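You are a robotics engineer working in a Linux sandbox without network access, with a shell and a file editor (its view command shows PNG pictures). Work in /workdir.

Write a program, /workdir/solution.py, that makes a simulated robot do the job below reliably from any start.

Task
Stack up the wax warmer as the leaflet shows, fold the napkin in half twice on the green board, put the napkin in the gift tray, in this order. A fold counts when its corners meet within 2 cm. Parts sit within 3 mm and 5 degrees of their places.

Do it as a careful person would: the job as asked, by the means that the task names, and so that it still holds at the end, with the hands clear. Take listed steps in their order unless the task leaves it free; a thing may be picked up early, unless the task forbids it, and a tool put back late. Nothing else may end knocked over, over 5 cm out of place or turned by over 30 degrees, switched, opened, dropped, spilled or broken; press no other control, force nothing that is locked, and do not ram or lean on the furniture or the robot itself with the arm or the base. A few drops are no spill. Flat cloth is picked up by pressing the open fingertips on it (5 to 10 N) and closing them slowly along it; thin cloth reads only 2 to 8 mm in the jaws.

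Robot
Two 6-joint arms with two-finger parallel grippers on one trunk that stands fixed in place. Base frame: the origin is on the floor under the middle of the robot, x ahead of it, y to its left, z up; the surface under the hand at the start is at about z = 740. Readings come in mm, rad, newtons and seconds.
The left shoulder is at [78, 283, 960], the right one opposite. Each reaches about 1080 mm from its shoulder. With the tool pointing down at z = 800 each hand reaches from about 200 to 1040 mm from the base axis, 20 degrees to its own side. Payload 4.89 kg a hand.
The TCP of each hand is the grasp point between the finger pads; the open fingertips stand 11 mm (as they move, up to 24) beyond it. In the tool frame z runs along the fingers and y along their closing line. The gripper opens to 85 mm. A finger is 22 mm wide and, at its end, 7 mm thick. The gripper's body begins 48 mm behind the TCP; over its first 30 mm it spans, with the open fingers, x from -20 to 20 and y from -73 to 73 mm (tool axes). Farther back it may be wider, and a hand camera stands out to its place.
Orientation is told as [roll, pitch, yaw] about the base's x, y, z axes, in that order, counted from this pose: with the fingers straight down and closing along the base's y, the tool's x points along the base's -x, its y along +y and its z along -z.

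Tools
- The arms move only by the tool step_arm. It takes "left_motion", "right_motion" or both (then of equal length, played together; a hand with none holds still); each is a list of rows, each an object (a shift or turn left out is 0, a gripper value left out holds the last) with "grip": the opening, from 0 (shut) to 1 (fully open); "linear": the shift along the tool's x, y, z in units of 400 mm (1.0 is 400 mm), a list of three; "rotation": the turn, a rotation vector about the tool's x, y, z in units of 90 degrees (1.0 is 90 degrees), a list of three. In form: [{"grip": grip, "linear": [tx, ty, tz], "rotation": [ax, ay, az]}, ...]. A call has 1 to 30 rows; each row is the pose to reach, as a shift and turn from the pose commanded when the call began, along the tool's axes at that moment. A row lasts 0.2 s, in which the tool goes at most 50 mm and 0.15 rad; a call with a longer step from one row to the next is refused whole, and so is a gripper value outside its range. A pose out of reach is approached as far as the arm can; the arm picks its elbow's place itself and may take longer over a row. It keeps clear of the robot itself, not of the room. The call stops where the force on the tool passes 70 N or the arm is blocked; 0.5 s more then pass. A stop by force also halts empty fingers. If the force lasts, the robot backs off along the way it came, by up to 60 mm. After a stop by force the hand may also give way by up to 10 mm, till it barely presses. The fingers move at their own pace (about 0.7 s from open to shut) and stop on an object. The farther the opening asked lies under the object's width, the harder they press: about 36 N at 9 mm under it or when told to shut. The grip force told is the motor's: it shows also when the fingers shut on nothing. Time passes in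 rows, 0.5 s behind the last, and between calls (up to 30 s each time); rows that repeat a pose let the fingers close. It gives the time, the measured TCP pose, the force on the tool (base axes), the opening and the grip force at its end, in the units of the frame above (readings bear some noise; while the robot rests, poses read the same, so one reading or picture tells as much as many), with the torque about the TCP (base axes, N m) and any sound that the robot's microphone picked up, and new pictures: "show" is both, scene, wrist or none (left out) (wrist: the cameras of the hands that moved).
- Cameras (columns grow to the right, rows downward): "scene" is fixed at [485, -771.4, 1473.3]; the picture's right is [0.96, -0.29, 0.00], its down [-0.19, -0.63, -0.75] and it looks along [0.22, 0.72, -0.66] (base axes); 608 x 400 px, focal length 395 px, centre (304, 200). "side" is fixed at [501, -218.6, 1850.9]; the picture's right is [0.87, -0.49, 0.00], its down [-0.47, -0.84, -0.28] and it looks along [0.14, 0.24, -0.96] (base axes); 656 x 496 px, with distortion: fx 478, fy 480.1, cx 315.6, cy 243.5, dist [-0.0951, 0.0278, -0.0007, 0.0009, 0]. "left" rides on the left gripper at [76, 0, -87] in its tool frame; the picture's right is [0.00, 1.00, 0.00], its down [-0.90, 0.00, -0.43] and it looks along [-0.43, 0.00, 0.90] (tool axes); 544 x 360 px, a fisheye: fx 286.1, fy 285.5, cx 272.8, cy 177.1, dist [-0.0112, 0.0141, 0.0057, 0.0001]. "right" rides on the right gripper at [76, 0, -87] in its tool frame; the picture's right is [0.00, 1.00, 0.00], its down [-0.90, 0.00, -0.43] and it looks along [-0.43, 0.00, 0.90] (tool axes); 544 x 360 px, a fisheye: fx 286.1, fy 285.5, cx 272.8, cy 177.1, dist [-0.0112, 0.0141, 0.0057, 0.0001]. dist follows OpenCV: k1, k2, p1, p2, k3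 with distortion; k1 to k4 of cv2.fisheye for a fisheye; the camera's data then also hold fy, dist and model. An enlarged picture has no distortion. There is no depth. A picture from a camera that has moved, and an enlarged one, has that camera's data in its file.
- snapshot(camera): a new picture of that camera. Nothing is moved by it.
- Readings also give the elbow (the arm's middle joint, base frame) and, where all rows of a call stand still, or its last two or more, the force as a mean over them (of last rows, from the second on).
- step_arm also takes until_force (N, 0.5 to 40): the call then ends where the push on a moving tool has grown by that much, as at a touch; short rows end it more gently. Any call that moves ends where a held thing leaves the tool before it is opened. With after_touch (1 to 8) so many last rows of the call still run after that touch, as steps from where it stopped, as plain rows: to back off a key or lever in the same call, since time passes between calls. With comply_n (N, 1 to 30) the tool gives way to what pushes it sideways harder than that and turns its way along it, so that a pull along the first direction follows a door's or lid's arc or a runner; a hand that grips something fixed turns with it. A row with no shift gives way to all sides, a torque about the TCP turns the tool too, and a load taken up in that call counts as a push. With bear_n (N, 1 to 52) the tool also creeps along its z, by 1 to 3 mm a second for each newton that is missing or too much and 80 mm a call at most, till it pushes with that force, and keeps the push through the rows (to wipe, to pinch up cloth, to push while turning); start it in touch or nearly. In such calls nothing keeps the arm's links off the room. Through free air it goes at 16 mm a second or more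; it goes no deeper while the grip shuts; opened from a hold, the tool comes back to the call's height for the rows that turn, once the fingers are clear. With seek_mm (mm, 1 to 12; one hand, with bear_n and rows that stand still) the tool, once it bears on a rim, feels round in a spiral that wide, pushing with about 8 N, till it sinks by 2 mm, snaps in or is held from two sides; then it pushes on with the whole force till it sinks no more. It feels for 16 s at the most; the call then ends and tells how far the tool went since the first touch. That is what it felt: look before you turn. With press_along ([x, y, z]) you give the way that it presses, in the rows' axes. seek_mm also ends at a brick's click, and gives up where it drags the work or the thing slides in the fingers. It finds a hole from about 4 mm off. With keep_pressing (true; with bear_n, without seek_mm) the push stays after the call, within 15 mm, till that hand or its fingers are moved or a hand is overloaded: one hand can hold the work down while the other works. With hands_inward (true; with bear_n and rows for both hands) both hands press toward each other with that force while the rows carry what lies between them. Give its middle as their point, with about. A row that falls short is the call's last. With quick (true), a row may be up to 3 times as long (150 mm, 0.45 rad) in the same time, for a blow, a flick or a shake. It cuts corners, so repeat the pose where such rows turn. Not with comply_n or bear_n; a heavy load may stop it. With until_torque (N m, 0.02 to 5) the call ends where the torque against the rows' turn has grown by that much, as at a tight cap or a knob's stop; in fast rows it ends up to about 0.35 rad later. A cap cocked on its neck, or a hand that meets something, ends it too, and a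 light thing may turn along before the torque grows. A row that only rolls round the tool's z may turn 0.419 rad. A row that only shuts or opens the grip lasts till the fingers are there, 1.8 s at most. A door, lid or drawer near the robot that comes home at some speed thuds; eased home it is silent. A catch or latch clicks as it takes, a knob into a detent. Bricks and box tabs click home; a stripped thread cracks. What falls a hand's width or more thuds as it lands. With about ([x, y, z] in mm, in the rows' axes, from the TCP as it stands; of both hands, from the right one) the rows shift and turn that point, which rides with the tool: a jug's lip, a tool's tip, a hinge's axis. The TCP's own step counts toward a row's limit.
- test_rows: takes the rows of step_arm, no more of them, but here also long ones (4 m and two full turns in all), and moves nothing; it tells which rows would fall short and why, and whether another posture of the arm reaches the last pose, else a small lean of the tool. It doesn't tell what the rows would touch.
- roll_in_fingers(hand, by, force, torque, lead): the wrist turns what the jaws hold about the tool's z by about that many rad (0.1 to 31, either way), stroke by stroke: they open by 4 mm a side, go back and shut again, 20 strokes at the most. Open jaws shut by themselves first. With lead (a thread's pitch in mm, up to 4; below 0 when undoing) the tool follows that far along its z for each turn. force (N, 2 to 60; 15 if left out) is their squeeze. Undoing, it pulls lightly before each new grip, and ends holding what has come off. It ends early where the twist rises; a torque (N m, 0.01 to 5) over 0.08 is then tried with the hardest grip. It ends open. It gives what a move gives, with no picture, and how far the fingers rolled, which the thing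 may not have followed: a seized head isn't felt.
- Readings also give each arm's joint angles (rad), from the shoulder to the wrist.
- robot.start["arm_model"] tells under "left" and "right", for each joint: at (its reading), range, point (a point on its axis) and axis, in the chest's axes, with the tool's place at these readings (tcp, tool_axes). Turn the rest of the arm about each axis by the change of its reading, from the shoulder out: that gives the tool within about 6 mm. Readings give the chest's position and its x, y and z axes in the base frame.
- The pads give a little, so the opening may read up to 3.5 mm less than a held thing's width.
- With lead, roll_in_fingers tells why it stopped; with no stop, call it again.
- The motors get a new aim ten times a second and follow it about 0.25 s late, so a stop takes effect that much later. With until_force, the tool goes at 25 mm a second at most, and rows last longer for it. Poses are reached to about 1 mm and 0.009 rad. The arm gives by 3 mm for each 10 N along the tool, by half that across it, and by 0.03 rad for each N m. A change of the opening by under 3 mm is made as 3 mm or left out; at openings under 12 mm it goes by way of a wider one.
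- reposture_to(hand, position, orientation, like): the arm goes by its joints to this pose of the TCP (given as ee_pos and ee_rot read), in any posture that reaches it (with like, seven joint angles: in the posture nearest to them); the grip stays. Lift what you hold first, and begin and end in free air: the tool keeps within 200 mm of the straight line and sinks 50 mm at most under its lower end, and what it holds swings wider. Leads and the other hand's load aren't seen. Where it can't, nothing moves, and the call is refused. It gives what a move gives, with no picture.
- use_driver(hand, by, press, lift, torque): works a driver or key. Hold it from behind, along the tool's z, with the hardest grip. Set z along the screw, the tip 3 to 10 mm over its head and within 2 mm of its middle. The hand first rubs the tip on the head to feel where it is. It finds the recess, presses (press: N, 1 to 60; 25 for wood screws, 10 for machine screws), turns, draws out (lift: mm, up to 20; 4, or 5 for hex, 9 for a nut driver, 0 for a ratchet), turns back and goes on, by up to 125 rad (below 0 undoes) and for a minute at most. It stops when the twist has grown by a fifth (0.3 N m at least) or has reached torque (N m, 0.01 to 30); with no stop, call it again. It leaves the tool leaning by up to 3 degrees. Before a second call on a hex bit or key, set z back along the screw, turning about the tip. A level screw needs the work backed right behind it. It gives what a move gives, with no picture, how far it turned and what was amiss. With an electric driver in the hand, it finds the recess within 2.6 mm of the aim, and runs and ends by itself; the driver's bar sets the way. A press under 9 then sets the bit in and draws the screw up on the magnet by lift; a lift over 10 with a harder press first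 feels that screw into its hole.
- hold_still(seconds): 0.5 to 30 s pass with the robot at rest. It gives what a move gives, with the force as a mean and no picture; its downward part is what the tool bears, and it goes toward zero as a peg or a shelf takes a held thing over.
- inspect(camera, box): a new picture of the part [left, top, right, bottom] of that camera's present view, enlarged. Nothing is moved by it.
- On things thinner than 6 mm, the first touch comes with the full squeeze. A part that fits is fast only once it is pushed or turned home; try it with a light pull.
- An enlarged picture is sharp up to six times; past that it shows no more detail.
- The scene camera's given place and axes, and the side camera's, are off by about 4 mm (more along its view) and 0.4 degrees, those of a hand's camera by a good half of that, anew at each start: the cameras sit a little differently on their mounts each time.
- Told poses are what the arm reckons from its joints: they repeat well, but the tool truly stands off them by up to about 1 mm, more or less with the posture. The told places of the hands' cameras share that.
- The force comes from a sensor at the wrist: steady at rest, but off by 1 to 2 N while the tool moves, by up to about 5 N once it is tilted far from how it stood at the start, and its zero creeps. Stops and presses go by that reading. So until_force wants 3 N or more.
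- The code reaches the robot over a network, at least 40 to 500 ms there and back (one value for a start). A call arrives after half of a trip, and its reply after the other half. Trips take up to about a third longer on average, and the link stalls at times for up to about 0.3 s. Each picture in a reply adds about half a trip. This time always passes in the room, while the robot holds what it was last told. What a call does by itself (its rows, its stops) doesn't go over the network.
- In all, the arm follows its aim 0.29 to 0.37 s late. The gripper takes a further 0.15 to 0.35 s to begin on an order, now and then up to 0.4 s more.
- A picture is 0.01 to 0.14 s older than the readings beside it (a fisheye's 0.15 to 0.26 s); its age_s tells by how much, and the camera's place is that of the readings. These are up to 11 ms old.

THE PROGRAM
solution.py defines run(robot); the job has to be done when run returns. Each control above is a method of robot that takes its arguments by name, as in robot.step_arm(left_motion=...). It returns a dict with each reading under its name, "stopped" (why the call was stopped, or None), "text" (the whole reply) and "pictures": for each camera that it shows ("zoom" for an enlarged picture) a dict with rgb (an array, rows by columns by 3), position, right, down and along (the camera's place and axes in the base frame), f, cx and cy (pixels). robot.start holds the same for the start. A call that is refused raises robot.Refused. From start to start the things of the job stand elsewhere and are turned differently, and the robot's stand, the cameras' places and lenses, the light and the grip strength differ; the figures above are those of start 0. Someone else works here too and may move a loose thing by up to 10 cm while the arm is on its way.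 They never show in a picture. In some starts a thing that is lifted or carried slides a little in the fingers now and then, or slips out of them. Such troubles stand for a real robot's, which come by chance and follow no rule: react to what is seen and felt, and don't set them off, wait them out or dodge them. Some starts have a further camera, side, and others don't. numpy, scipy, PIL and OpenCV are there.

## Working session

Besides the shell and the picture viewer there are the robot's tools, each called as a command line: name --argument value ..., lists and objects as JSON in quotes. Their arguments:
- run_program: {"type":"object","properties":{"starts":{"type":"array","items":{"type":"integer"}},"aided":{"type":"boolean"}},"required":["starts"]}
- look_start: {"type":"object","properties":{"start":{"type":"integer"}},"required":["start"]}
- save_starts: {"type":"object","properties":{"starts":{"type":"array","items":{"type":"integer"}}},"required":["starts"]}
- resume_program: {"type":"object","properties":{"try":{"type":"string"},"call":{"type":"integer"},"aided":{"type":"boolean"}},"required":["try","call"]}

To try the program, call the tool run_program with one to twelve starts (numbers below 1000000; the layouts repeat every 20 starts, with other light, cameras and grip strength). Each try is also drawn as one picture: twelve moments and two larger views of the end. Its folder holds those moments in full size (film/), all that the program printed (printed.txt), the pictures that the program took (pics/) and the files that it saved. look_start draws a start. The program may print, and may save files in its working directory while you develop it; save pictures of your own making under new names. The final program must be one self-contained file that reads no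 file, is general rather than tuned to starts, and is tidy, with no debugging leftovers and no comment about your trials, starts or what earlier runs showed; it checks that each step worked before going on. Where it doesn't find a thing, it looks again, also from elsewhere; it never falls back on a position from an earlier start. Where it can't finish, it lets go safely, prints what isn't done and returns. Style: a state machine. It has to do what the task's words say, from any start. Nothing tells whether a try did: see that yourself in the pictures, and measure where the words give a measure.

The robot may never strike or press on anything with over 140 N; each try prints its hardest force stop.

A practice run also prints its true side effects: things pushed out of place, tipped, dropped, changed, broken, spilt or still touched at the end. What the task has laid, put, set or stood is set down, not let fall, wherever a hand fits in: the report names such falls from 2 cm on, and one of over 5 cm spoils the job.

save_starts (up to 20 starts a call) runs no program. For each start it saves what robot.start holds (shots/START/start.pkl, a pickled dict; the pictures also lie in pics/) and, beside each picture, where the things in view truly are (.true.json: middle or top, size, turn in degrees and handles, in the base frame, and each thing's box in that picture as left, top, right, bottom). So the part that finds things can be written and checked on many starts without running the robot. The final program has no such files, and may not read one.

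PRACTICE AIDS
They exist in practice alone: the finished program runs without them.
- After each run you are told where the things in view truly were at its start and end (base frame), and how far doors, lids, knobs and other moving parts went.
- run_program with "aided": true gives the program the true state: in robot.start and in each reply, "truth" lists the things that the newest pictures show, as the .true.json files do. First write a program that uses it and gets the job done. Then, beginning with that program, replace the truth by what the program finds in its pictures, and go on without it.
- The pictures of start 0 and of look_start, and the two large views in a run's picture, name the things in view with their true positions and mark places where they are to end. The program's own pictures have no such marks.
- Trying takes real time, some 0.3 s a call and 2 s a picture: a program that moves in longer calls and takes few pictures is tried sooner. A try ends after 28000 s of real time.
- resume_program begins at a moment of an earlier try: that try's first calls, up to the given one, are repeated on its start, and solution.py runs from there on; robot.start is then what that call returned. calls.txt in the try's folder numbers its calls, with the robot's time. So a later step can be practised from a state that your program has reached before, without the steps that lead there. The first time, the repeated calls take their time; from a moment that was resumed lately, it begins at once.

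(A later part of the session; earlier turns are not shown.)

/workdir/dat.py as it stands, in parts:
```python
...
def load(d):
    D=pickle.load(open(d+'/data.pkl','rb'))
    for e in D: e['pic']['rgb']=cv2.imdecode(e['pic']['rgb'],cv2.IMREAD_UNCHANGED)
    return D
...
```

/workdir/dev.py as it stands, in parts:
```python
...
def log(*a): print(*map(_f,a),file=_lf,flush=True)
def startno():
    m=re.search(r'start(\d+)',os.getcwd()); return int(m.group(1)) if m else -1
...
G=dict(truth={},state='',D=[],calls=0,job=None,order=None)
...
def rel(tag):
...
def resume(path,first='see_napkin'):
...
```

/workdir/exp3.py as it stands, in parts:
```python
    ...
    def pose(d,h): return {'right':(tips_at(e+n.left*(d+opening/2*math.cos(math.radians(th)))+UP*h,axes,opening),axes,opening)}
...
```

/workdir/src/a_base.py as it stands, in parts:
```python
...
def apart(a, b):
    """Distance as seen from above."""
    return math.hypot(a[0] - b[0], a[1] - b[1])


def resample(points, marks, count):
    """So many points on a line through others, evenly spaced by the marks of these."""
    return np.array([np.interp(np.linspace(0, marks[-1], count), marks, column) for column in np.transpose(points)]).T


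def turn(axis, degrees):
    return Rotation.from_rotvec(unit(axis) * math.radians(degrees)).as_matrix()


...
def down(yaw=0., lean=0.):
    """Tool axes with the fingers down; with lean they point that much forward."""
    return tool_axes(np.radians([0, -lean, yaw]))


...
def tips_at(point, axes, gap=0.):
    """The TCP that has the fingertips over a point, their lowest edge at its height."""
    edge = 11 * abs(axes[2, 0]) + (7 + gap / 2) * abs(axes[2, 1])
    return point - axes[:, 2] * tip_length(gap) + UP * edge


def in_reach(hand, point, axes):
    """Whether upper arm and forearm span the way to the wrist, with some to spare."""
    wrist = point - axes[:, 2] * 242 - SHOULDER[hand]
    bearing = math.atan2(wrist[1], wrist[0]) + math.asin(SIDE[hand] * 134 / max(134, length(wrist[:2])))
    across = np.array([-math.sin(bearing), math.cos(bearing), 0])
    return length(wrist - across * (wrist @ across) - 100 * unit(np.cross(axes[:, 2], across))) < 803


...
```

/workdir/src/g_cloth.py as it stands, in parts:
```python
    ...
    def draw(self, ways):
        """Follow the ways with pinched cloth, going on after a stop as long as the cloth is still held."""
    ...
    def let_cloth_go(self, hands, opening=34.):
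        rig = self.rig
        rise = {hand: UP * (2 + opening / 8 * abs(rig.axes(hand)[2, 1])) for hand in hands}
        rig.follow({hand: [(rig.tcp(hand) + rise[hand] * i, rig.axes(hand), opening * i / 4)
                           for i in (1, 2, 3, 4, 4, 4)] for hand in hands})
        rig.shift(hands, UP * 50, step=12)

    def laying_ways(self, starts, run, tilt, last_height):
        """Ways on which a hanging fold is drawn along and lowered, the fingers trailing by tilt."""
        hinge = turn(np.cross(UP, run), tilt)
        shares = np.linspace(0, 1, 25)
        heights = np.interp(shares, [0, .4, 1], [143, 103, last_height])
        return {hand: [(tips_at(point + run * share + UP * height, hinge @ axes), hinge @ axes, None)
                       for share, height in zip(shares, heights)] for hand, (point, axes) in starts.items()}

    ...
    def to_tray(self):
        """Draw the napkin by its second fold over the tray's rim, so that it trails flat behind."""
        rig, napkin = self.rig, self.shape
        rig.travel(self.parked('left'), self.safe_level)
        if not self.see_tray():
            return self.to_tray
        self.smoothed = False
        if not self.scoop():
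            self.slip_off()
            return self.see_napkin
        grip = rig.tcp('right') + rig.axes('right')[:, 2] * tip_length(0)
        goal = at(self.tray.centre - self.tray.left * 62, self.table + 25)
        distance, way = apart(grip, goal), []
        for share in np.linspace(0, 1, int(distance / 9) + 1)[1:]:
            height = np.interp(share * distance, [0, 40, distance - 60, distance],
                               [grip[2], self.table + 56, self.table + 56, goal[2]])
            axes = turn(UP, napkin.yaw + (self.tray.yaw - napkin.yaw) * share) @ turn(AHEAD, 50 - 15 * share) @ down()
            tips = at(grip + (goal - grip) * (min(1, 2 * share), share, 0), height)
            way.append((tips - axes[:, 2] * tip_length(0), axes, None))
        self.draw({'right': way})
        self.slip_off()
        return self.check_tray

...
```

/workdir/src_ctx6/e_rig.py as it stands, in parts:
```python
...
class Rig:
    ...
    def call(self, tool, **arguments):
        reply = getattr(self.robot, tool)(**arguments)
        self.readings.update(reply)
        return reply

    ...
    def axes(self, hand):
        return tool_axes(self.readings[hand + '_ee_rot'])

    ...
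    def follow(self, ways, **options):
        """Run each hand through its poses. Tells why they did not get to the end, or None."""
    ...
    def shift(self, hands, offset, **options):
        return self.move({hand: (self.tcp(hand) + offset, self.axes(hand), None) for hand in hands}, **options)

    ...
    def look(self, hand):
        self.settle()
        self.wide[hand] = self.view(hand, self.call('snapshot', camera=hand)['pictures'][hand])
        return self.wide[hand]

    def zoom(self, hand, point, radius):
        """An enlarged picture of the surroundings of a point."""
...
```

```bash
cd /workdir; cat solution.py; echo -----; cat dev.py; echo -----; cat exp7.py; echo ----; cat exp5.py; echo ---; cat cl.sh st.sh lg.sh
```

```text
import glob,sys
exec(''.join(open(f).read() for f in sorted(glob.glob('/workdir/src/*.py'))))
exec(open('/workdir/dev.py').read())
SHOW=('op',); CEN=dict(left=0,right=0)
VARIANTS=[[dict(op=(42,37),ni=21)],[dict(op=(42,42),ni=21)]]
exec(open('/workdir/exp5.py').read())
exec(open('/workdir/exp7.py').read())
Job.MOST_VISITS=6
cloth_only()
-----
# dev harness: logging and recording around the program
import os,re,pickle,time,traceback
_lf=open('log.txt','w')
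def _f(x):
    if isinstance(x,np.ndarray): return '('+','.join('%.1f'%v for v in x.ravel())+')'
    if isinstance(x,(float,np.floating)): return '%.2f'%x
    return str(x)
def log(*a): print(*map(_f,a),file=_lf,flush=True)
def startno():
    m=re.search(r'start(\d+)',os.getcwd()); return int(m.group(1)) if m else -1
TN={FOOT:'warmer foot',CUP:'tealight cup',TEALIGHT:'tealight',SLEEVE:'warmer sleeve',COLLAR:'copper collar',DISH:'melting dish',TART:'wax tart',DOME:'pierced dome'}
G=dict(truth={},state='',D=[],calls=0,job=None,order=None)
_call=Rig.call
def _c(s,tool,**k):
    r=_call(s,tool,**k); G['calls']+=1
    for t in r.get('truth',[]):
        if 'top' in t or 'top' not in G['truth'].get(t['name'],{}): G['truth'][t['name']]=t
    if r.get('stopped') and 'as much as' not in r['stopped']: log('   STOP',r['stopped'][:150])
    return r
Rig.call=_c
_follow=Rig.follow
def _fo(s,ways,**k):
    r=_follow(s,ways,**k)
    if r and 'short of its' in r: log('   SHORT',*[x for h in ways for x in (h,s.tcp(h),ways[h][-1][0])])
    return r
Rig.follow=_fo
_view=Rig.view
def _v(s,hand,pic):
    P=dict(pic); P['rgb']=cv2.imencode('.png',P['rgb'])[1]; c=s.cameras[hand]
    G['D'].append(dict(tag=G['state'],pic=P,pose=(s.tcp(hand),s.axes(hand)),gap=s.gap(hand),cam=(c.mount,c.table_colour),truth=dict(G['truth']),hand=hand))
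    return _view(s,hand,pic)
Rig.view=_v
_fit=fit_part
def fit_part(view,part,guess,span=6.,rise=0.,**k):
    p,q=_fit(view,part,guess,span,rise,**k); t=G['truth'].get(TN[part])
    log('   fit',part.name,span,rise,p,'d',p-guess,'q',q,*(('err',p-t['centre']+UP*part.height/2,t['tilt']) if t else ())); return p,q
_ps=part_scores
def part_scores(views,part,grid,step):
    s=_ps(views,part,grid,step); G['sc'].setdefault(part,[]).append((s.copy(),grid)); return s
_fp=find_parts
def find_parts(views,wanted,*a,**k):
    G['sc']={}; r=_fp(views,wanted,*a,**k); out=[]
    for p in wanted:
        s,grid=map(np.array,zip(*G['sc'][p])); far=np.linalg.norm((grid-r[p])[...,:2],axis=-1)>14 if p in r else 1
        out+=[p.name,r[p].astype(int).tolist() if p in r else None,'%.2f/%.2f'%((s*~far).max() if p in r else 0,(s*far).max())]
    log('   found',*out); return r
_sm=solve_mount
def solve_mount(v,f):
    r=_sm(v,f); log('   mount',r[0][:3],np.degrees(r[0][3:]),r[1],r[2]); return r
_ol=FlatMap.outline
def _o(s,*k,**kw):
    r=_ol(s,*k,**kw); log('   outline',*k,*((r.centre,r.size,r.yaw) if r else ('none',))); return r
FlatMap.outline=_o
def rel(tag):
    t=G['truth'].get('napkin')
    if not t: return
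    C=np.array(t['own_corners'],float)
    if G['order'] is None:
        fi=sorted(np.argsort(C[:,0])[2:],key=lambda i:-C[i,1]); ni=sorted(np.argsort(C[:,0])[:2],key=lambda i:-C[i,1]); G['order']=[fi[0],ni[0],fi[1],ni[1]]
    C=C[G['order']][:,:2]; D=np.linalg.norm(C[:,None]-C[None],axis=2); I=lambda v:str(tuple(int(round(x)) for x in v)).replace(' ','')
    if D.max()<100: log('REL',tag,*[I(c-C[0]) for c in C[1:]],'max',int(round(D.max())))
    elif D[0,1]<100: log('F1',I(C[1]-C[0]),I(C[3]-C[2]))
_pinch=Job.pinch
def _p(s,spots,*a,**k):
    r=_pinch(s,spots,*a,**k)
    if not r: log('GAP fail')
    else: log('GAP',*[s.rig.gap(h) for h in spots])
    return r
Job.pinch=_p
if hasattr(Job,'scoop'):
    _scoop=Job.scoop
    def _sc(s):
        r=_scoop(s); log('GAP',s.rig.gap('right'))
        if G['truth']: s.rig.call('snapshot',camera='right'); rel('x')
        return r
    Job.scoop=_sc
def _wrap(name):
    f=getattr(Job,name)
    def g(s):
        G['job']=s; part=STACK[len(s.stack)].name if len(s.stack)<len(STACK) else ''
        G['state']=(name+' '+part).strip(); log(G['state'],'#%d'%s.attempt,'t%.0f'%s.rig.readings['clock'],'c%d'%G['calls'])
        if name in SAVE_AT: pickle.dump(dict(job={k:v for k,v in s.__dict__.items() if k in('board','napkin','spread','table','foot','done','smoothed')},tray=s.tray and s.tray.points,cams={h:c.__dict__ for h,c in s.rig.cameras.items()},order=G['order']),open('state%d.pkl'%G['calls'],'wb'))
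        if name=='lower': log('   held',s.held,'at',s.held_place()-s.over_stack())
        r=f(s)
        if name=='lower' : log('   LAND',part,s.seated,s.landings,G.get('high'))
        if name=='check' and len(s.stack)>1: p=list(s.stack)[-1]; log('   ON',p.name,s.stack[p],*([np.subtract(G['truth'][TN[p]]['centre'],G['truth'][TN[FOOT]]['centre']),G['truth'][TN[p]]['tilt']] if G['truth'] else []))
        if name in('see_napkin','check_tray'): rel(name[:3])
        return r
    g.__name__=name; setattr(Job,name,g)
_hold=Job.holding
def _h(s):
    if s.held is not None: G['high']=round(s.held_place()[2]-s.table-s.part.seat,1)
    r=_hold(s)
    if not r: log('   NOT HOLDING',s.rig.gap('left'),s.rig.tcp('left'),'home',s.home,'foot',s.foot,'t',s.rig.readings['clock'],{k:G['truth'].get(TN[s.part],{}).get(k) for k in('centre','tilt')})
    return r
Job.holding=_h
SAVE_AT=('see_napkin','check_tray')
for _n in 'find_foot calibrate survey find_fallen set_aside aim grasp carry align lower check find_board find_tray see_napkin first_fold second_fold smooth_on_board even_corner to_tray check_tray'.split():
    if hasattr(Job,_n): _wrap(_n)
_run=run
def run(robot):
    try: _run(robot)
    except Exception: log('Error',traceback.format_exc()); raise
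    finally:
        log('END',G['job'].done,G['job'].rig.readings['clock'],'cpu',time.process_time()); pickle.dump(G['D'],open('data.pkl','wb'))
def cloth_only():
    def survey(s):
        s.stack=dict.fromkeys(STACK,np.zeros(3)); s.done.append(STEPS[0]); return s.find_board
    Job.survey=survey
def stack_only():
    def find_board(s): return None
    Job.find_board=find_board

def resume(path,first='see_napkin'):
    S=pickle.load(open(path,'rb')); _init=Job.__init__
    def init(s,robot):
        _init(s,robot); s.__dict__.update(S['job']); s.stack=dict.fromkeys(STACK,np.zeros(3))
        s.tray=Outline(S['tray']); G['order']=S['order']; G['calls']=1000
        for h,c in S['cams'].items(): s.rig.cameras[h].__dict__.update(c)
    Job.__init__=init
    def find_foot(s): return getattr(s,first)
    Job.find_foot=find_foot
-----
def off_stripe(view, point):
    """How far the napkin's stripe runs from the middle between the fingers, along their closing line."""
    x, y, z = view.tool.T
    lanes = np.arange(-40, 40.1, .25)
    faces = view.tcp + 11 * x + (tip_length(view.gap) - np.arange(3, 16.))[:, None, None] * z + lanes[:, None] * y
    shade = np.gradient(view.colours(faces)[0].mean(0), axis=0)
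    shifts = np.arange(-16, 17)
    rims = np.abs(np.abs(lanes) - view.gap / 2 - 3.5) < 7
    mirror = [-(np.roll(shade, -s, 0) * np.roll(shade, -s, 0)[::-1])[rims].sum() for s in shifts]
    middle = shifts[np.argmax(mirror)] * .25
    near = lanes[np.abs(lanes) < 13]
    cloth = point + np.arange(-3, 3.1)[:, None, None] * np.cross(y, UP) + (near + (view.tcp - point) @ y)[:, None] * y
    blue = view.colours(cloth)[0][..., 1].mean(0)
    weights = np.maximum((blue.max() + blue.min()) / 2 - blue, 0)
    return np.average(near, weights=weights) - middle, middle, np.ptp(blue)
_p0=Job.pinch
def pinch(self, spots, opening):
    if opening==40: return _p0(self,spots,opening)
    rig = self.rig; op=dict(zip(('right','left'),opening))
    for height in (45, 6):
        rig.go({hand: (tips_at(point + UP * height, axes), axes, op[hand]) for hand, (point, axes) in spots.items()}, dwell=2)
    for h in HANDS:
        if h not in rig.wide: rig.look(h)
    o={h:off_stripe(rig.zoom(h,spots[h][0],50),spots[h][0]-AHEAD*7*(h=='left')) for h in spots}
    log('GAP off',*[np.array(o[h]) for h in o])
    rig.go({h:(rig.tcp(h)+rig.axes(h)[:,1]*(o[h][0]+CEN[h]),rig.axes(h),None) for h in spots},dwell=1)
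    self.press(spots)
    n=len(closing(max(opening))); gaps={h:np.array(closing(max(opening)))*np.where(np.array(closing(max(opening)))>11,1,1) for h in spots}
    gaps={h:[*np.linspace(op[h],14,n-3)[1:],6,0,0,0] for h in spots}
    rig.follow({hand: [(rig.tcp(hand) - rig.axes(hand)[:, 2] * (tip_length(gap) - tip_length(op[hand])), rig.axes(hand), gap) for gap in gaps[hand]] for hand in spots})
    rig.grip(spots, 0, rows=6); log('GAP',*[rig.gap(h) for h in spots])
    for h in spots: rig.zoom(h,spots[h][0],40)
    if self.pinched(spots): return True
    self.let_cloth_go(spots); return False
Job.pinch=pinch
----
V_=startno()//20%len(VARIANTS); SEQ=list(VARIANTS[V_]); log('VAR',V_)
def second_fold(self):
    rig, strip, level = self.rig, self.shape, self.board[2] + 3
    P=dict(off=0,op=42,dy=0,ni=19,fi=12,F=7); P.update(SEQ.pop(0) if len(SEQ)>1 else SEQ[0]); log('GAP',*['%s%s'%kv for kv in P.items() if kv[0] in SHOW])
    spots = {}
    for hand, end, inset, lean in (('right', 1, P['fi'], -4), ('left', -1, P['ni'], 24)):
        outward = strip.ahead * end
        inside = self.flat.onto_stripe(strip.centre + strip.left*P['off'] + outward * (strip.size[0] / 2 - 20), strip.left)
        point = inside + outward * (strip.edge(inside, outward, (-20, 20)) - inset) + strip.left*P['dy']*(end<0)
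        spots[hand] = (at(point, level), down(strip.yaw, lean))
    above = {hand: (tips_at(point + UP * 110, axes), axes, None) for hand, (point, axes) in spots.items()}
    rig.travel({**above, 'left': (above['left'][0] + LEFT * 200 + UP * 60, *above['left'][1:])}, self.safe_level)
    rig.go(above)
    if self.pinch(spots, P['op']):
        if P['off']:
            self.let_cloth_go(spots,P['op']); rig.go({'right': (rig.tcp('right') + (0, -150, 100), down(), None), 'left': (rig.tcp('left') + UP * 100, down(), None)})
            return self.see_napkin
        half = apart(spots['left'][0], spots['right'][0]) / 2
        fold_y = self.tray.centre[1] + 250
        choices = []
        for x in np.linspace(np.clip(self.tray.centre[0], self.board[0] - 85, self.board[0] + 85), self.board[0] - 85, 12):
            starts = {'right': (at((x + half, fold_y + 190), level - 2), down(0, -4)), 'left': (at((x - half, fold_y + 190), level - 2), down(0, 24))}
            choices.append(self.laying_ways(starts, LEFT * -190, 30, 10))
        self.hang_and_lay(spots, choices)
        self.napkin = (rig.tcp('left') + rig.tcp('right')) / 2 + LEFT * 80
    rig.go({'right': (rig.tcp('right') + (0, -150, 100), down(), None), 'left': (rig.tcp('left') + UP * 100, down(), None)})
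    return self.see_napkin
Job.second_fold=second_fold; _wrap('second_fold')
def smooth_on_board(s): return None
Job.smooth_on_board=smooth_on_board
---
#!/bin/bash
for d in $(ls -d /workdir/runs/* | sort -V | tail -$1); do echo -n "${d##*_start} "; grep -E "VAR|F1|GAP|REL |STOP|Error" $d/log.txt | sed -E 's/REL //; s/VAR [0-9]//; s/   STOP.*/STOP/; s/(\.[0-9])0/\1/g; s/\) \(/)(/g; s/ max /=/; s/GAP /g/; s/see //' | tr '\n' '|' | tr -d "'" | cut -c1-${2:-330}; echo; done | grep .
#!/bin/bash
# stacking summary of the last n runs
for d in $(ls -d /workdir/runs/* | sort -V | tail -$1); do echo "== ${d##*/} $(grep -E 'LAND' $d/log.txt | awk '{printf "%s:%s ", substr($2,1,3), $NF}') surveys $(grep -c '^survey' $d/log.txt) $(grep END $d/log.txt | sed 's/.*]//')"; grep -E "NOT HOLD|STOP|SHORT|Error|^set_aside|^find_fallen" $d/log.txt | cut -c1-190 | head -${2:-6}; done
#!/bin/bash
for d in $(ls -d /workdir/runs/* | sort -V | tail -$1); do echo "== $d"; grep -E "${2:-.}" $d/log.txt | cut -c1-170; done
```

```bash
cd /workdir; sed -i 's/self.tray.left \* 62, self.table + 25/self.tray.left * 53, self.table + 25/' src/g_cloth.py; cp solution.py harness_ctx7.py; cat src/*.py > solution.py; python -c "import solution"; wc solution.py
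```

```text
 1143  6762 56527 solution.py
```

run_program --starts '[1100,1101]'

```text
start 1100: the program ran to its end; ended at 619 s after 344 calls; force stops 0; side effects: none; picture: runs/047_start1100/film.png
truly, at the start (base frame, mm): warmer foot middle [702.0, 433.0, 750.0], turned 111.0 degrees; tealight cup middle [564.0, 177.0, 749.0], turned 138.0 degrees; tealight middle [778.0, 253.0, 756.0], turned -109.0 degrees; warmer sleeve middle [638.0, 257.0, 775.0], turned 92.0 degrees; copper collar middle [695.0, 149.0, 749.0], turned 168.0 degrees; melting dish middle [902.0, 403.0, 750.0], turned 56.0 degrees; wax tart middle [555.0, 357.0, 748.0], turned -51.0 degrees; pierced dome middle [906.0, 193.0, 760.0], turned -110.0 degrees; napkin middle [685.0, -92.0, 744.0], its own corners [[536.0, 50.0, 745.0], [542.0, -231.0, 745.0], [826.0, -229.0, 745.0], [819.0, 52.0, 745.0]], 100% lying open; green board top [710.0, -70.0, 744.0], turned -90.0 degrees; gift tray top [711.0, -386.0, 745.0], turned -88.0 degrees; wax tablet middle [705.0, 670.0, 789.0], turned -82.0 degrees; gift tray middle [711.0, -386.0, 751.0], turned -88.0 degrees; folded class t-shirt middle [752.0, 677.0, 771.0], turned -89.0 degrees; folded class t-shirt middle [744.0, 669.0, 750.0], turned -91.0 degrees
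truly, at the end (base frame, mm): warmer foot middle [703.0, 433.0, 750.0], turned 111.0 degrees; tealight cup middle [703.0, 433.0, 758.0], turned 137.0 degrees; tealight middle [704.0, 433.0, 769.0], turned -108.0 degrees; warmer sleeve middle [703.0, 433.0, 789.0], turned 93.0 degrees; copper collar middle [703.0, 433.0, 826.0], turned 168.0 degrees; melting dish middle [703.0, 433.0, 839.0], turned 55.0 degrees; wax tart middle [704.0, 433.0, 849.0], turned -52.0 degrees; pierced dome middle [704.0, 433.0, 863.0], turned -109.0 degrees; napkin middle [717.0, -387.0, 748.0], its own corners [[652.0, -312.0, 748.0], [645.0, -325.0, 746.0], [648.0, -324.0, 746.0], [660.0, -313.0, 748.0]], 27% lying open; green board top [710.0, -70.0, 744.0], turned -90.0 degrees; gift tray top [711.0, -386.0, 745.0], turned -88.0 degrees; gift tray middle [711.0, -386.0, 751.0], turned -88.0 degrees; wax tablet middle [705.0, 670.0, 789.0], turned -82.0 degrees; folded class t-shirt middle [752.0, 677.0, 771.0], turned -89.0 degrees; folded class t-shirt middle [744.0, 669.0, 750.0], turned -91.0 degrees
Done: stack the wax warmer
Done: fold the napkin twice
Done: put the napkin in the gift tray

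start 1101: the program ran to its end; ended at 603 s after 344 calls; force stops 0; side effects: none; picture: runs/047_start1101/film.png
truly, at the start (base frame, mm): warmer foot middle [736.0, 329.0, 750.0], turned 72.0 degrees; tealight cup middle [767.0, 620.0, 749.0], turned 41.0 degrees; tealight middle [591.0, 537.0, 756.0], turned -24.0 degrees; warmer sleeve middle [611.0, 356.0, 775.0], turned 21.0 degrees; copper collar middle [894.0, 340.0, 749.0], turned 63.0 degrees; melting dish middle [899.0, 557.0, 750.0], turned 68.0 degrees; wax tart middle [640.0, 441.0, 748.0], turned -170.0 degrees; pierced dome middle [812.0, 477.0, 760.0], turned 91.0 degrees; napkin middle [730.0, 75.0, 744.0], its own corners [[581.0, 217.0, 745.0], [587.0, -64.0, 745.0], [871.0, -62.0, 745.0], [864.0, 219.0, 745.0]], 100% lying open; green board top [710.0, 80.0, 744.0], turned -90.0 degrees; gift tray top [674.0, -235.0, 745.0], turned -93.0 degrees; gift tray middle [674.0, -235.0, 751.0], turned -93.0 degrees; wax tablet middle [705.0, 820.0, 789.0], turned -82.0 degrees
truly, at the end (base frame, mm): warmer foot middle [736.0, 328.0, 750.0], turned 72.0 degrees; tealight cup middle [736.0, 328.0, 758.0], turned 42.0 degrees; tealight middle [736.0, 328.0, 769.0], turned -24.0 degrees; warmer sleeve middle [735.0, 328.0, 789.0], turned 20.0 degrees; copper collar middle [735.0, 328.0, 826.0], turned 63.0 degrees; melting dish middle [735.0, 328.0, 839.0], turned 69.0 degrees; wax tart middle [737.0, 329.0, 849.0], turned -170.0 degrees; pierced dome middle [735.0, 328.0, 863.0], turned 91.0 degrees; napkin middle [675.0, -230.0, 748.0], its own corners [[610.0, -155.0, 748.0], [611.0, -162.0, 746.0], [621.0, -154.0, 746.0], [618.0, -153.0, 747.0]], 28% lying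 open; green board top [710.0, 80.0, 744.0], turned -90.0 degrees; gift tray top [674.0, -235.0, 745.0], turned -93.0 degrees; gift tray middle [674.0, -235.0, 751.0], turned -93.0 degrees
Done: stack the wax warmer
Done: fold the napkin twice
Done: put the napkin in the gift tray
```

View /workdir/runs/047_start1100/film.png

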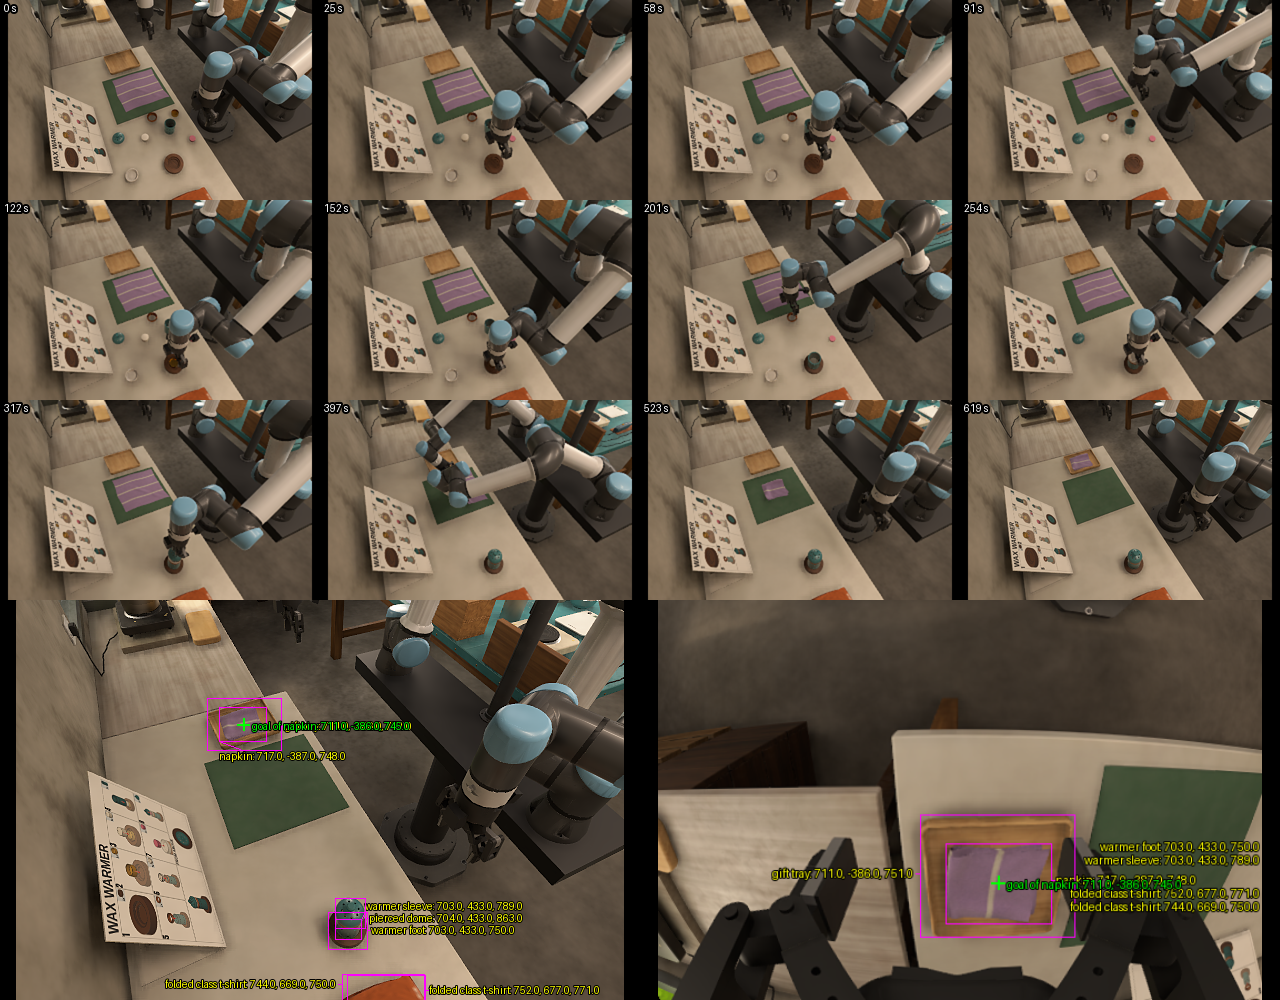

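```bash
cd /workdir; ls runs/047_start1100; ls runs/046_start1086/*.pkl runs/046_start1092/*.pkl; ./cl.sh 10
```

```text
calls.txt
film
film.png
pics
printed.txt
solution.py
runs/046_start1086/data.pkl
runs/046_start1086/state112.pkl
runs/046_start1086/state54.pkl
runs/046_start1086/state76.pkl
runs/046_start1092/data.pkl
runs/046_start1092/state113.pkl
runs/046_start1092/state54.pkl
runs/046_start1092/state76.pkl
1061 |g2.0 2.0|F1 (-4,2)(-1,2)|gop(42, 42)|goff (0.5,3.0,0.3)(0.4,0.2,0.3)|g4.3 4.3|(-11,-2)(9,-3)(1,-13)=20|
1065 |g2.0 2.0|F1 (-4,3)(-2,4)|gop(42, 42)|goff (-0.1,0.5,0.3)(-0.2,1.8,0.2)|g4.3 4.9|(-11,-1)(9,-2)(-1,-12)=20|
1068 |g1.9 1.9|F1 (-4,2)(0,3)|gop(42, 42)|goff (0.6,2.0,0.3)(-0.5,0.5,0.2)|g4.0 4.8|(-7,1)(0,-5)(-11,-16)=19|
1072 |g1.9 1.9|F1 (-6,3)(1,2)|gop(42, 42)|goff (1.0,0.0,0.3)(1.1,-1.0,0.2)|g1.6 2.9|(-9,1)(13,-2)(5,-11)=22|
1081 |g1.9 1.9|F1 (-5,2)(0,4)|gop(42, 37)|goff (-0.5,-0.8,0.3)(-3.2,2.0,0.2)|g3.6 5.2|(-10,-2)(8,-4)(0,-14)=18|
1086 |g1.9 1.9|F1 (-6,3)(0,3)|gop(42, 37)|goff (0.2,0.0,0.3)(-1.3,1.0,0.2)|g4.9 4.9|(-8,-1)(5,-25)(3,-26)=27|
1088 |g2.1 2.1|F1 (-5,3)(-1,3)|gop(42, 37)|goff (-0.2,1.5,0.3)(-1.3,1.0,0.3)|g6.1 5.2|(-10,1)(7,0)(-4,-12)=17|
1092 |g2.0 2.0|F1 (-5,3)(-1,3)|gop(42, 37)|goff (0.8,0.5,0.3)(-0.2,0.2,0.3)|g4.8 5.6|(-9,-1)(20,-1)(10,-12)=29|
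1100 
1101 grep: /workdir/runs/047_start1100/log.txt: No such file or directory
grep: /workdir/runs/047_start1101/log.txt: No such file or directory
```

```bash
cd /workdir; cp harness_ctx7.py solution.py; cat > t20.py <<'E'
import pickle,glob,numpy as np
for d in sorted(glob.glob('runs/046_*')):
    D=pickle.load(open(d+'/data.pkl','rb'))
    C0=np.array([x for x in D if 'napkin' in x['truth']][0]['truth']['napkin']['own_corners'],float)
    fi=sorted(np.argsort(C0[:,0])[2:],key=lambda i:-C0[i,1]); ni=sorted(np.argsort(C0[:,0])[:2],key=lambda i:-C0[i,1]); o=[ni[0],fi[0],fi[1],ni[1]]
    S=[x for x in D if x['tag'].startswith('second')]
    a=np.array(S[0]['truth']['napkin']['own_corners'])[o]; b=np.array(S[-1]['truth']['napkin']['own_corners'])[o]; c=np.array(D[-1]['truth']['napkin']['own_corners'])[o]
    I=lambda v:str(tuple(int(round(x)) for x in v)).replace(' ','')
    L=[x for x in S if x['hand']=='left'][-1]
    print(d[-4:],'pre',*[I(p-L['pose'][0]*[1,1,0]-[0,0,744]) for p in a],'| move',*[I(p) for p in b-a],'| end',*[I(p[:2]-c[1,:2]) for p in c[[0,2,3]]])
E
python t20.py; sed -n 96,114p runs/046_start1086/calls.txt | cut -c1-150; cat exp4.py
```

```text
1061 pre (-3,146,1) (1,143,1) (-6,-137,2) (-7,-135,2) | move (-3,-16,0) (-2,-17,0) (1,17,-1) (4,11,0) | end (-11,-2) (9,-3) (1,-13)
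1065 pre (-6,147,1) (-2,144,1) (-4,-138,2) (-6,-134,2) | move (1,-17,1) (0,-21,0) (3,14,-1) (4,11,1) | end (-11,-1) (9,-2) (-1,-12)
1068 pre (-2,146,1) (2,144,1) (0,-136,2) (-2,-134,2) | move (-2,-16,0) (0,-18,0) (2,17,-1) (3,11,0) | end (-7,1) (0,-5) (-11,-16)
1072 pre (-3,146,1) (3,143,1) (0,-137,2) (0,-135,3) | move (1,-17,0) (1,-19,0) (-4,20,-1) (-2,13,-1) | end (-9,1) (13,-2) (5,-11)
1081 pre (-2,146,1) (2,144,1) (-4,-137,2) (-4,-133,3) | move (3,-15,1) (2,-18,0) (4,14,-1) (5,7,-1) | end (-10,-2) (8,-4) (0,-14)
1086 pre (-5,147,1) (1,144,1) (-5,-136,2) (-5,-133,3) | move (-4,-16,0) (-5,-17,0) (6,16,-1) (7,10,-1) | end (-8,-1) (5,-25) (3,-26)
1088 pre (-6,146,1) (-1,143,1) (-7,-138,2) (-7,-135,2) | move (1,-15,0) (2,-17,0) (3,15,-1) (4,10,0) | end (-10,1) (7,0) (-4,-12)
1092 pre (-6,146,1) (-1,144,1) (-3,-137,2) (-4,-134,2) | move (4,-15,0) (5,-17,0) (6,16,-1) (4,13,0) | end (-9,-1) (20,-1) (10,-12)
96 165.9 s step_arm
97 167.6 s step_arm
98 169.3 s step_arm
99 170.9 s step_arm
100 180.8 s step_arm
101 182.7 s step_arm
102 183.8 s hold_still
103 183.8 s inspect
104 184.9 s hold_still
105 185.0 s inspect
106 187.5 s step_arm
107 190.2 s step_arm
108 194.1 s step_arm
109 199.7 s step_arm
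110 201.6 s step_arm
111 203.3 s step_arm
112 205.2 s step_arm
113 207.9 s step_arm
114 209.9 s step_arm
def dabs(s):
    rig,n=s.rig,s.shape; rig.travel(s.parked('left'),s.safe_level)
    far=n.edge(n.centre,n.ahead,(-40,-30)); hin=n.edge(n.centre,-n.left,(30,40)); o=at(n.centre+n.ahead*far-n.left*hin,s.table+4)
    rig.travel({'right':(o+UP*150,down(),0)},s.safe_level); rig.grip(['right'],0); peek(s,'x0')
    for tag,u,v,du,dv,low,yaw in DABS:
        dab(s,'right',o+n.ahead*u+n.left*v,n.ahead*du+n.left*dv,n.yaw+yaw,low=low); peek(s,'x'+tag)
    rig.grip(['right'],WIDE); rig.look('right')
    return None
```

```bash
cd /workdir; cat > exp8.py <<'E'
def stage(s,tag,pic=False):
    rig=s.rig
    if pic:
        for h in HANDS:
            if h not in rig.wide: rig.look(h)
            rig.zoom(h,rig.tcp(h)+rig.axes(h)[:,2]*30,45)
    else: rig.call('snapshot',camera='scene')
    C=np.array(G['truth']['napkin']['own_corners'],float)[G['order']][[1,0,2,3]]; I=lambda v:str(tuple(int(round(x)) for x in v)).replace(' ','')
    tip=rig.tcp('left')+rig.axes('left')[:,2]*24
    log('ST',tag,*[I(c-tip) for c in C],'gap',rig.gap('right'),rig.gap('left'))
def staged(self):
    rig, level = self.rig, self.board[2]+3
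    spots={h:(at(rig.tcp(h)+rig.axes(h)[:,2]*24,level),rig.axes(h)) for h in ('right','left')}
    half = apart(spots['left'][0], spots['right'][0]) / 2
    fold_y = self.tray.centre[1] + 250
    choices = []
    for x in np.linspace(np.clip(self.tray.centre[0], self.board[0] - 85, self.board[0] + 85), self.board[0] - 85, 12):
        starts = {'right': (at((x + half, fold_y + 190), level - 2), down(0, -4)), 'left': (at((x - half, fold_y + 190), level - 2), down(0, 24))}
        choices.append(self.laying_ways(starts, LEFT * -190, 30, 10))
    ways = next((ways for ways in choices if all(in_reach(hand, *pose[:2]) for hand in ways for pose in ways[hand])), choices[-1])
    stage(self,'pinch',True)
    for height, step in ((40, 6), (146, 12)):
        rig.go({hand: (tips_at(point + UP * height, axes), axes, None) for hand, (point, axes) in spots.items()}, step=step)
        stage(self,'up%d'%height)
    rig.go({hand: way[0] for hand, way in ways.items()}, step=12, dwell=4); stage(self,'start',True)
    for a,b in ((1,7),(7,13),(13,19),(19,25)):
        self.draw({hand: way[a:b] for hand, way in ways.items()}); stage(self,'lay%d'%b,b==25)
    opening=34
    rise = {hand: UP * (2 + opening / 8 * abs(rig.axes(hand)[2, 1])) for hand in spots}
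    rig.follow({hand: [(rig.tcp(hand) + rise[hand] * i, rig.axes(hand), opening * i / 4) for i in (1, 2, 3, 4, 4, 4)] for hand in spots}); stage(self,'open',True)
    rig.shift(spots, UP * 50, step=12); stage(self,'off',True); rel('end')
    return None
Job.staged=staged
Job.withdraw=lambda s:None
E
cat > solution.py <<'E'
import glob,sys
exec(''.join(open(f).read() for f in sorted(glob.glob('/workdir/src/*.py'))))
exec(open('/workdir/dev.py').read())
exec(open('/workdir/exp8.py').read())
resume('/workdir/runs/046_start%d/state76.pkl'%startno(),'staged')
E
sed -n 100,108p runs/046_start1092/calls.txt;  sed -n 100,108p runs/046_start1081/calls.txt; ls runs/046_start1081
```

```text
100 160.6 s step_arm
101 170.7 s step_arm
102 172.6 s step_arm
103 173.6 s hold_still
104 173.7 s inspect
105 174.8 s hold_still
106 174.9 s inspect
107 177.2 s step_arm
108 179.9 s step_arm
100 202.5 s step_arm
101 204.6 s step_arm
102 206.0 s hold_still
103 206.3 s inspect
104 207.8 s hold_still
105 208.1 s inspect
106 210.6 s step_arm
107 213.6 s step_arm
108 217.8 s step_arm
calls.txt
data.pkl
film
film.png
log.txt
pics
printed.txt
solution.py
state112.pkl
state54.pkl
state76.pkl
```

resume_program --try "046_start1086" --call 105 --aided true

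```text
start 1086: the program crashed; ended at 219 s after 38 calls; force stops 0; side effects: none; picture: runs/048_start1086/film.png
truly, at the start (base frame, mm): warmer foot middle [709.0, 308.0, 750.0], turned -37.0 degrees; tealight cup middle [599.0, 502.0, 749.0], turned -176.0 degrees; tealight middle [584.0, 269.0, 756.0], turned 93.0 degrees; warmer sleeve middle [700.0, 556.0, 775.0], turned -8.0 degrees; copper collar middle [850.0, 349.0, 749.0], turned -26.0 degrees; melting dish middle [605.0, 421.0, 750.0], turned -99.0 degrees; wax tart middle [778.0, 411.0, 748.0], turned 89.0 degrees; pierced dome middle [831.0, 536.0, 760.0], turned 85.0 degrees; napkin middle [736.0, 24.0, 744.0], its own corners [[586.0, 165.0, 745.0], [594.0, -116.0, 745.0], [878.0, -112.0, 745.0], [869.0, 169.0, 745.0]], 100% lying open; green board top [710.0, 30.0, 744.0], turned -90.0 degrees; gift tray top [684.0, -283.0, 745.0], turned -83.0 degrees; gift tray middle [684.0, -283.0, 751.0], turned -83.0 degrees; wax tablet middle [705.0, 770.0, 789.0], turned -82.0 degrees
truly, at the end (base frame, mm): warmer foot middle [709.0, 307.0, 750.0], turned -37.0 degrees; tealight cup middle [599.0, 502.0, 749.0], turned -176.0 degrees; tealight middle [584.0, 269.0, 756.0], turned 93.0 degrees; warmer sleeve middle [700.0, 556.0, 775.0], turned -8.0 degrees; copper collar middle [850.0, 349.0, 749.0], turned -26.0 degrees; melting dish middle [605.0, 421.0, 750.0], turned -99.0 degrees; wax tart middle [778.0, 411.0, 748.0], turned 89.0 degrees; pierced dome middle [831.0, 536.0, 760.0], turned 85.0 degrees; napkin middle [683.0, 25.0, 748.0], its own corners [[607.0, 94.0, 745.0], [619.0, 81.0, 745.0], [627.0, 96.0, 745.0], [610.0, 94.0, 745.0]], 28% lying open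; green board top [710.0, 30.0, 744.0], turned -90.0 degrees; gift tray top [684.0, -283.0, 745.0], turned -83.0 degrees; gift tray middle [684.0, -283.0, 751.0], turned -83.0 degrees; warmer leaflet middle [1038.0, 247.0, 873.0], turned -90.0 degrees
Done: stack the wax warmer
NOT DONE: fold the napkin twice
NOT DONE: put the napkin in the gift tray
Traceback (most recent call last):
  File "<string>", line 105, in run
AttributeError: 'NoneType' object has no attribute 'done'
```

```bash
cd /workdir; sed -i "s/log('END',G\['job'\].done,G\['job'\].rig.readings\['clock'\],/log('END',G['job'] and G['job'].done,G['job'] and G['job'].rig.readings['clock'],/" dev.py; grep -E "ST |REL" runs/048_start1086/log.txt; ls runs/048_start1086/pics; cat mont.py
```

```text
ST pinch (-18,131,-5) (-13,127,-5) (-8,-120,-5) (-7,-123,-4) gap 4.90 4.90
ST up40 (-20,112,-44) (-15,112,-44) (-10,-114,-44) (-10,-114,-43) gap 1.60 2.40
ST up146 (-16,11,-130) (-18,10,-130) (-5,-15,-134) (2,-14,-129) gap 1.60 2.40
ST start (-21,24,-124) (-20,23,-126) (-7,-6,-133) (-8,-5,-129) gap 1.60 2.40
ST lay7 (-22,27,-123) (-21,27,-126) (-8,17,-126) (-7,3,-126) gap 1.60 2.40
ST lay13 (-22,66,-95) (-21,68,-95) (-5,60,-95) (-9,36,-95) gap 1.60 2.40
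ST lay19 (-20,106,-56) (-19,107,-56) (-3,99,-56) (-10,81,-56) gap 1.60 2.40
ST lay25 (-18,127,-17) (-18,127,-18) (-2,129,-18) (-9,113,-18) gap 1.60 2.40
ST open (-21,127,-34) (-18,127,-34) (-1,129,-34) (-9,114,-34) gap 34.00 33.50
ST off (-21,127,-84) (-18,127,-84) (-1,129,-84) (-9,114,-84) gap 34.00 33.50
REL end (-3,0) (17,2) (9,-13) max 20
131_zoom.json
131_zoom.png
133_left.json
133_left.png
135_zoom.json
135_zoom.png
137_right.json
137_right.png
139_zoom.json
139_zoom.png
142_scene.json
142_scene.png
144_scene.json
144_scene.png
147_zoom.json
147_zoom.png
149_zoom.json
149_zoom.png
151_scene.json
151_scene.png
153_scene.json
153_scene.png
155_scene.json
155_scene.png
158_zoom.json
158_zoom.png
160_zoom.json
160_zoom.png
163_zoom.json
163_zoom.png
165_zoom.json
165_zoom.png
169_zoom.json
169_zoom.png
171_zoom.json
171_zoom.png
import sys,cv2,numpy as np,os
def mont(files,out,cols=3,w=540,labels=None):
    ims=[]
    for i,f in enumerate(files):
        im=cv2.imread(f) if isinstance(f,str) else f
        k=w/im.shape[1]; im=cv2.resize(im,None,fx=k,fy=k,interpolation=cv2.INTER_AREA if k<1 else cv2.INTER_CUBIC)
        lab=labels[i] if labels else (os.path.basename(f)[:-4] if isinstance(f,str) else str(i))
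        cv2.putText(im,lab,(3,16),0,0.55,(0,255,255),1); ims.append(im[:,:w])
    rows=[]
    for i in range(0,len(ims),cols):
        r=ims[i:i+cols]; h=max(x.shape[0] for x in r)
        c=np.zeros((h,w*cols,3),np.uint8)
        for j,x in enumerate(r): c[:x.shape[0],j*w:j*w+x.shape[1]]=x
        rows.append(c)
    cv2.imwrite(out,np.vstack(rows))
if __name__=='__main__':
    mont(sys.argv[4:],sys.argv[1],int(sys.argv[2]),int(sys.argv[3]))
```

```bash
cd /workdir/runs/048_start1086/pics; python ../../../mont.py /workdir/view/m.png 4 400 135_zoom.png 147_zoom.png 158_zoom.png 163_zoom.png 139_zoom.png 149_zoom.png 160_zoom.png 165_zoom.png 144_scene.png 151_scene.png 153_scene.png 169_zoom.png
```

```text
(no output)
```

View /workdir/view/m.png

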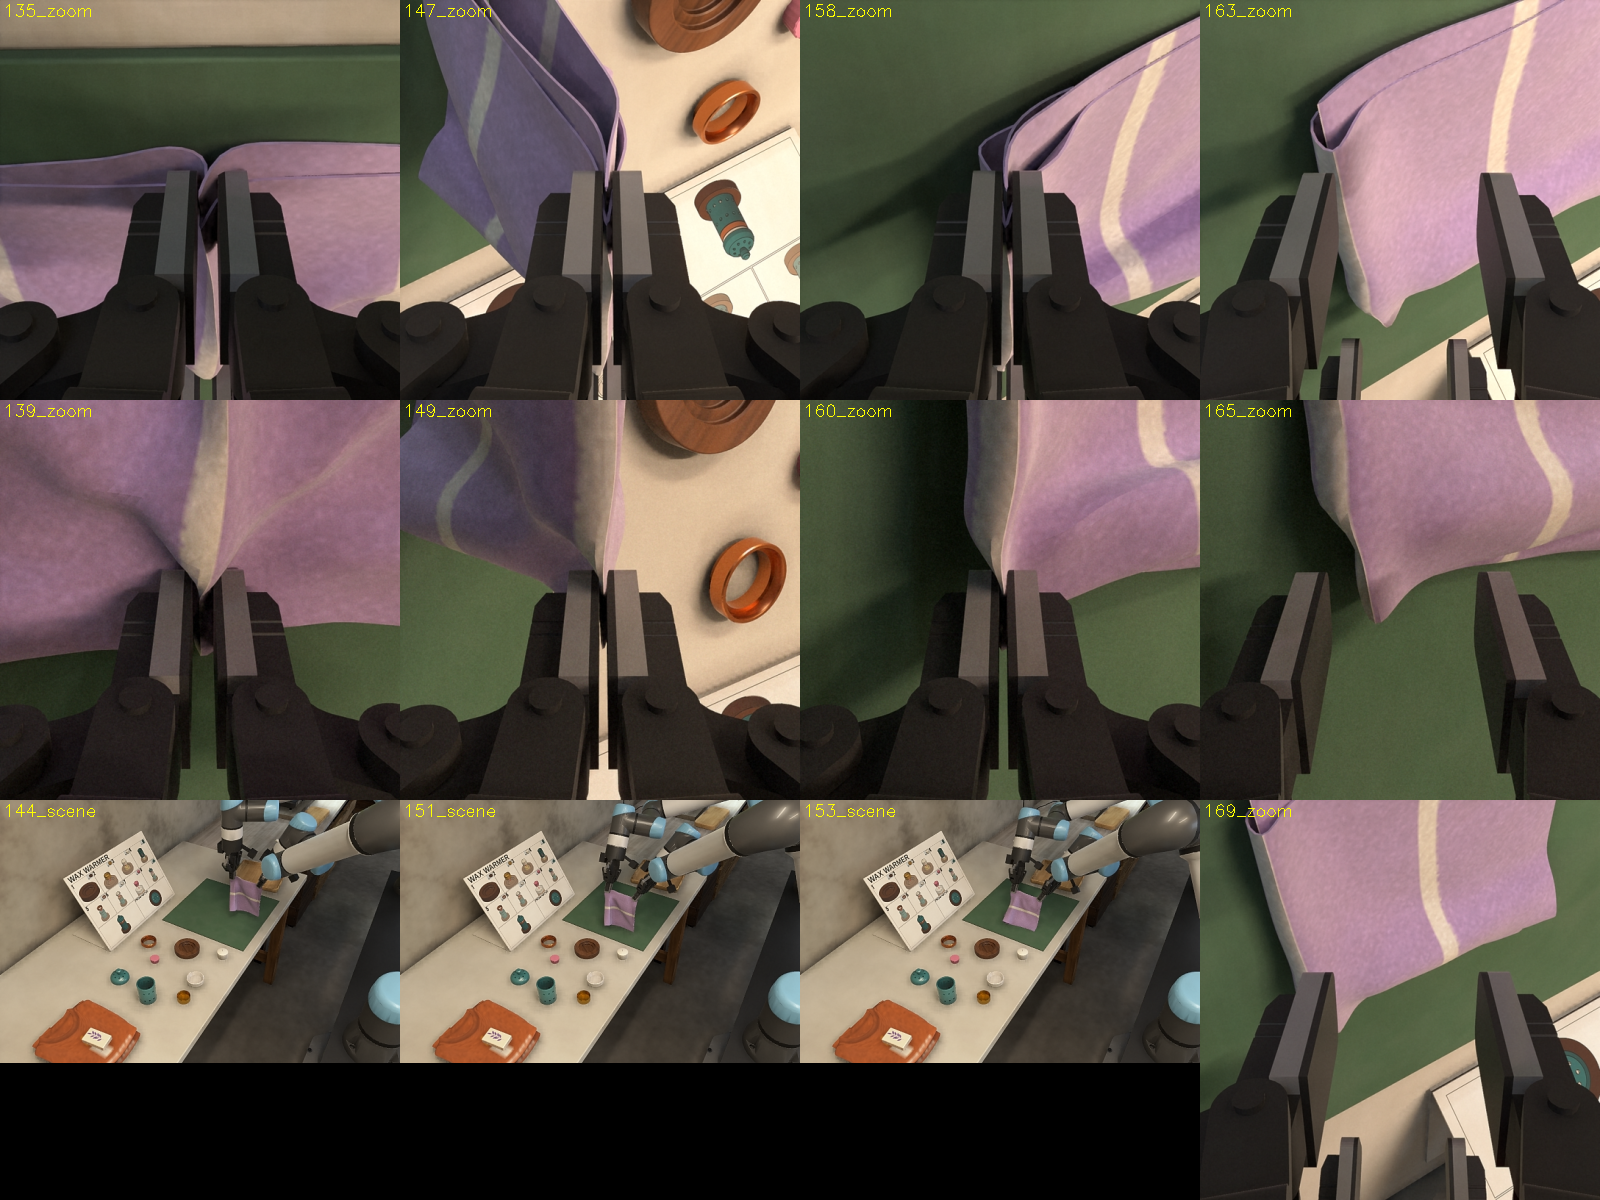

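```bash
cd /workdir; cat > exp8.py <<'E'
def corners(s):
    s.rig.call('snapshot',camera='scene')
    C=np.array(G['truth']['napkin']['own_corners'],float)[G['order']][:,:2]; I=lambda v:str(tuple(int(round(x)) for x in v)).replace(' ','')
    return ''.join(I(c-C[0]) for c in C[1:])+'=%d'%round(np.linalg.norm(C[:,None]-C[None],axis=2).max())
def way_of(starts,keys,n):
    keys=np.array(keys,float); marks=np.cumsum([0,*np.maximum(np.linalg.norm(np.diff(keys[:,:2],axis=0),axis=1),np.abs(np.diff(keys[:,2]))*1.5)])
    pts=resample(keys,marks,n or int(marks[-1]/9)+1); out={}
    for hand,(point,axes) in starts.items():
        out[hand]=[(tips_at(point+LEFT*d+UP*h,turn(AHEAD,t)@axes),turn(AHEAD,t)@axes,None) for d,h,t in pts]
    return out
def staged(self):
    rig, level = self.rig, self.board[2]+3
    spots={h:(at(rig.tcp(h)+rig.axes(h)[:,2]*24,level),rig.axes(h)) for h in ('right','left')}
    half = apart(spots['left'][0], spots['right'][0]) / 2
    fold_y = self.tray.centre[1] + 250
    for height, step in ((40, 6), (146, 12)):
        rig.go({hand: (tips_at(point + UP * height, axes), axes, None) for hand, (point, axes) in spots.items()}, step=step)
    for tag,keys,n in LAYS:
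        choices = []
        for x in np.linspace(np.clip(self.tray.centre[0], self.board[0] - 85, self.board[0] + 85), self.board[0] - 85, 12):
            starts = {'right': (at((x + half, fold_y), level - 2), down(0, -4)), 'left': (at((x - half, fold_y), level - 2), down(0, 24))}
            choices.append(way_of(starts,keys,n))
        ways = next((ways for ways in choices if all(in_reach(hand, *pose[:2]) for hand in ways for pose in ways[hand])), choices[-1])
        if rig.tcp('left')[2]<self.table+100:
            rig.go({h:(at(rig.tcp(h)+LEFT*100,ways[h][0][0][2]+8),ways[h][0][1],None) for h in ways},step=14)
        rig.go({hand: way[0] for hand, way in ways.items()}, step=12, dwell=4)
        self.draw({hand: way[1:] for hand, way in ways.items()})
        log('LAY',tag,corners(self),rig.gap('right'),rig.gap('left'))
    self.let_cloth_go(spots); log('LAY free',corners(self))
    return None
Job.staged=staged
Job.withdraw=lambda s:None
E
cat > solution.py <<'E'
import glob,sys
exec(''.join(open(f).read() for f in sorted(glob.glob('/workdir/src/*.py'))))
exec(open('/workdir/dev.py').read())
exec(open('/workdir/exp8.py').read())
A=('base',[(190,143,30),(114,103,30),(0,10,30)],25)
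B=('t50',[(190,143,30),(114,103,35),(0,10,50)],25)
C=('drag',[(230,143,30),(170,103,30),(90,40,40),(20,30,45),(0,10,45)],0)
D=('slowtouch',[(230,143,30),(130,118,30),(0,10,40)],0)
E=('t0',[(190,143,0),(114,103,10),(0,10,30)],25)
F=('lowdrag',[(230,143,30),(160,103,30),(70,14,45),(0,10,45)],0)
LAYS=[A,B,C,D,E,F]*2+[A]
resume('/workdir/runs/046_start%d/state76.pkl'%startno(),'staged')
E
```

```text
(no output)
```

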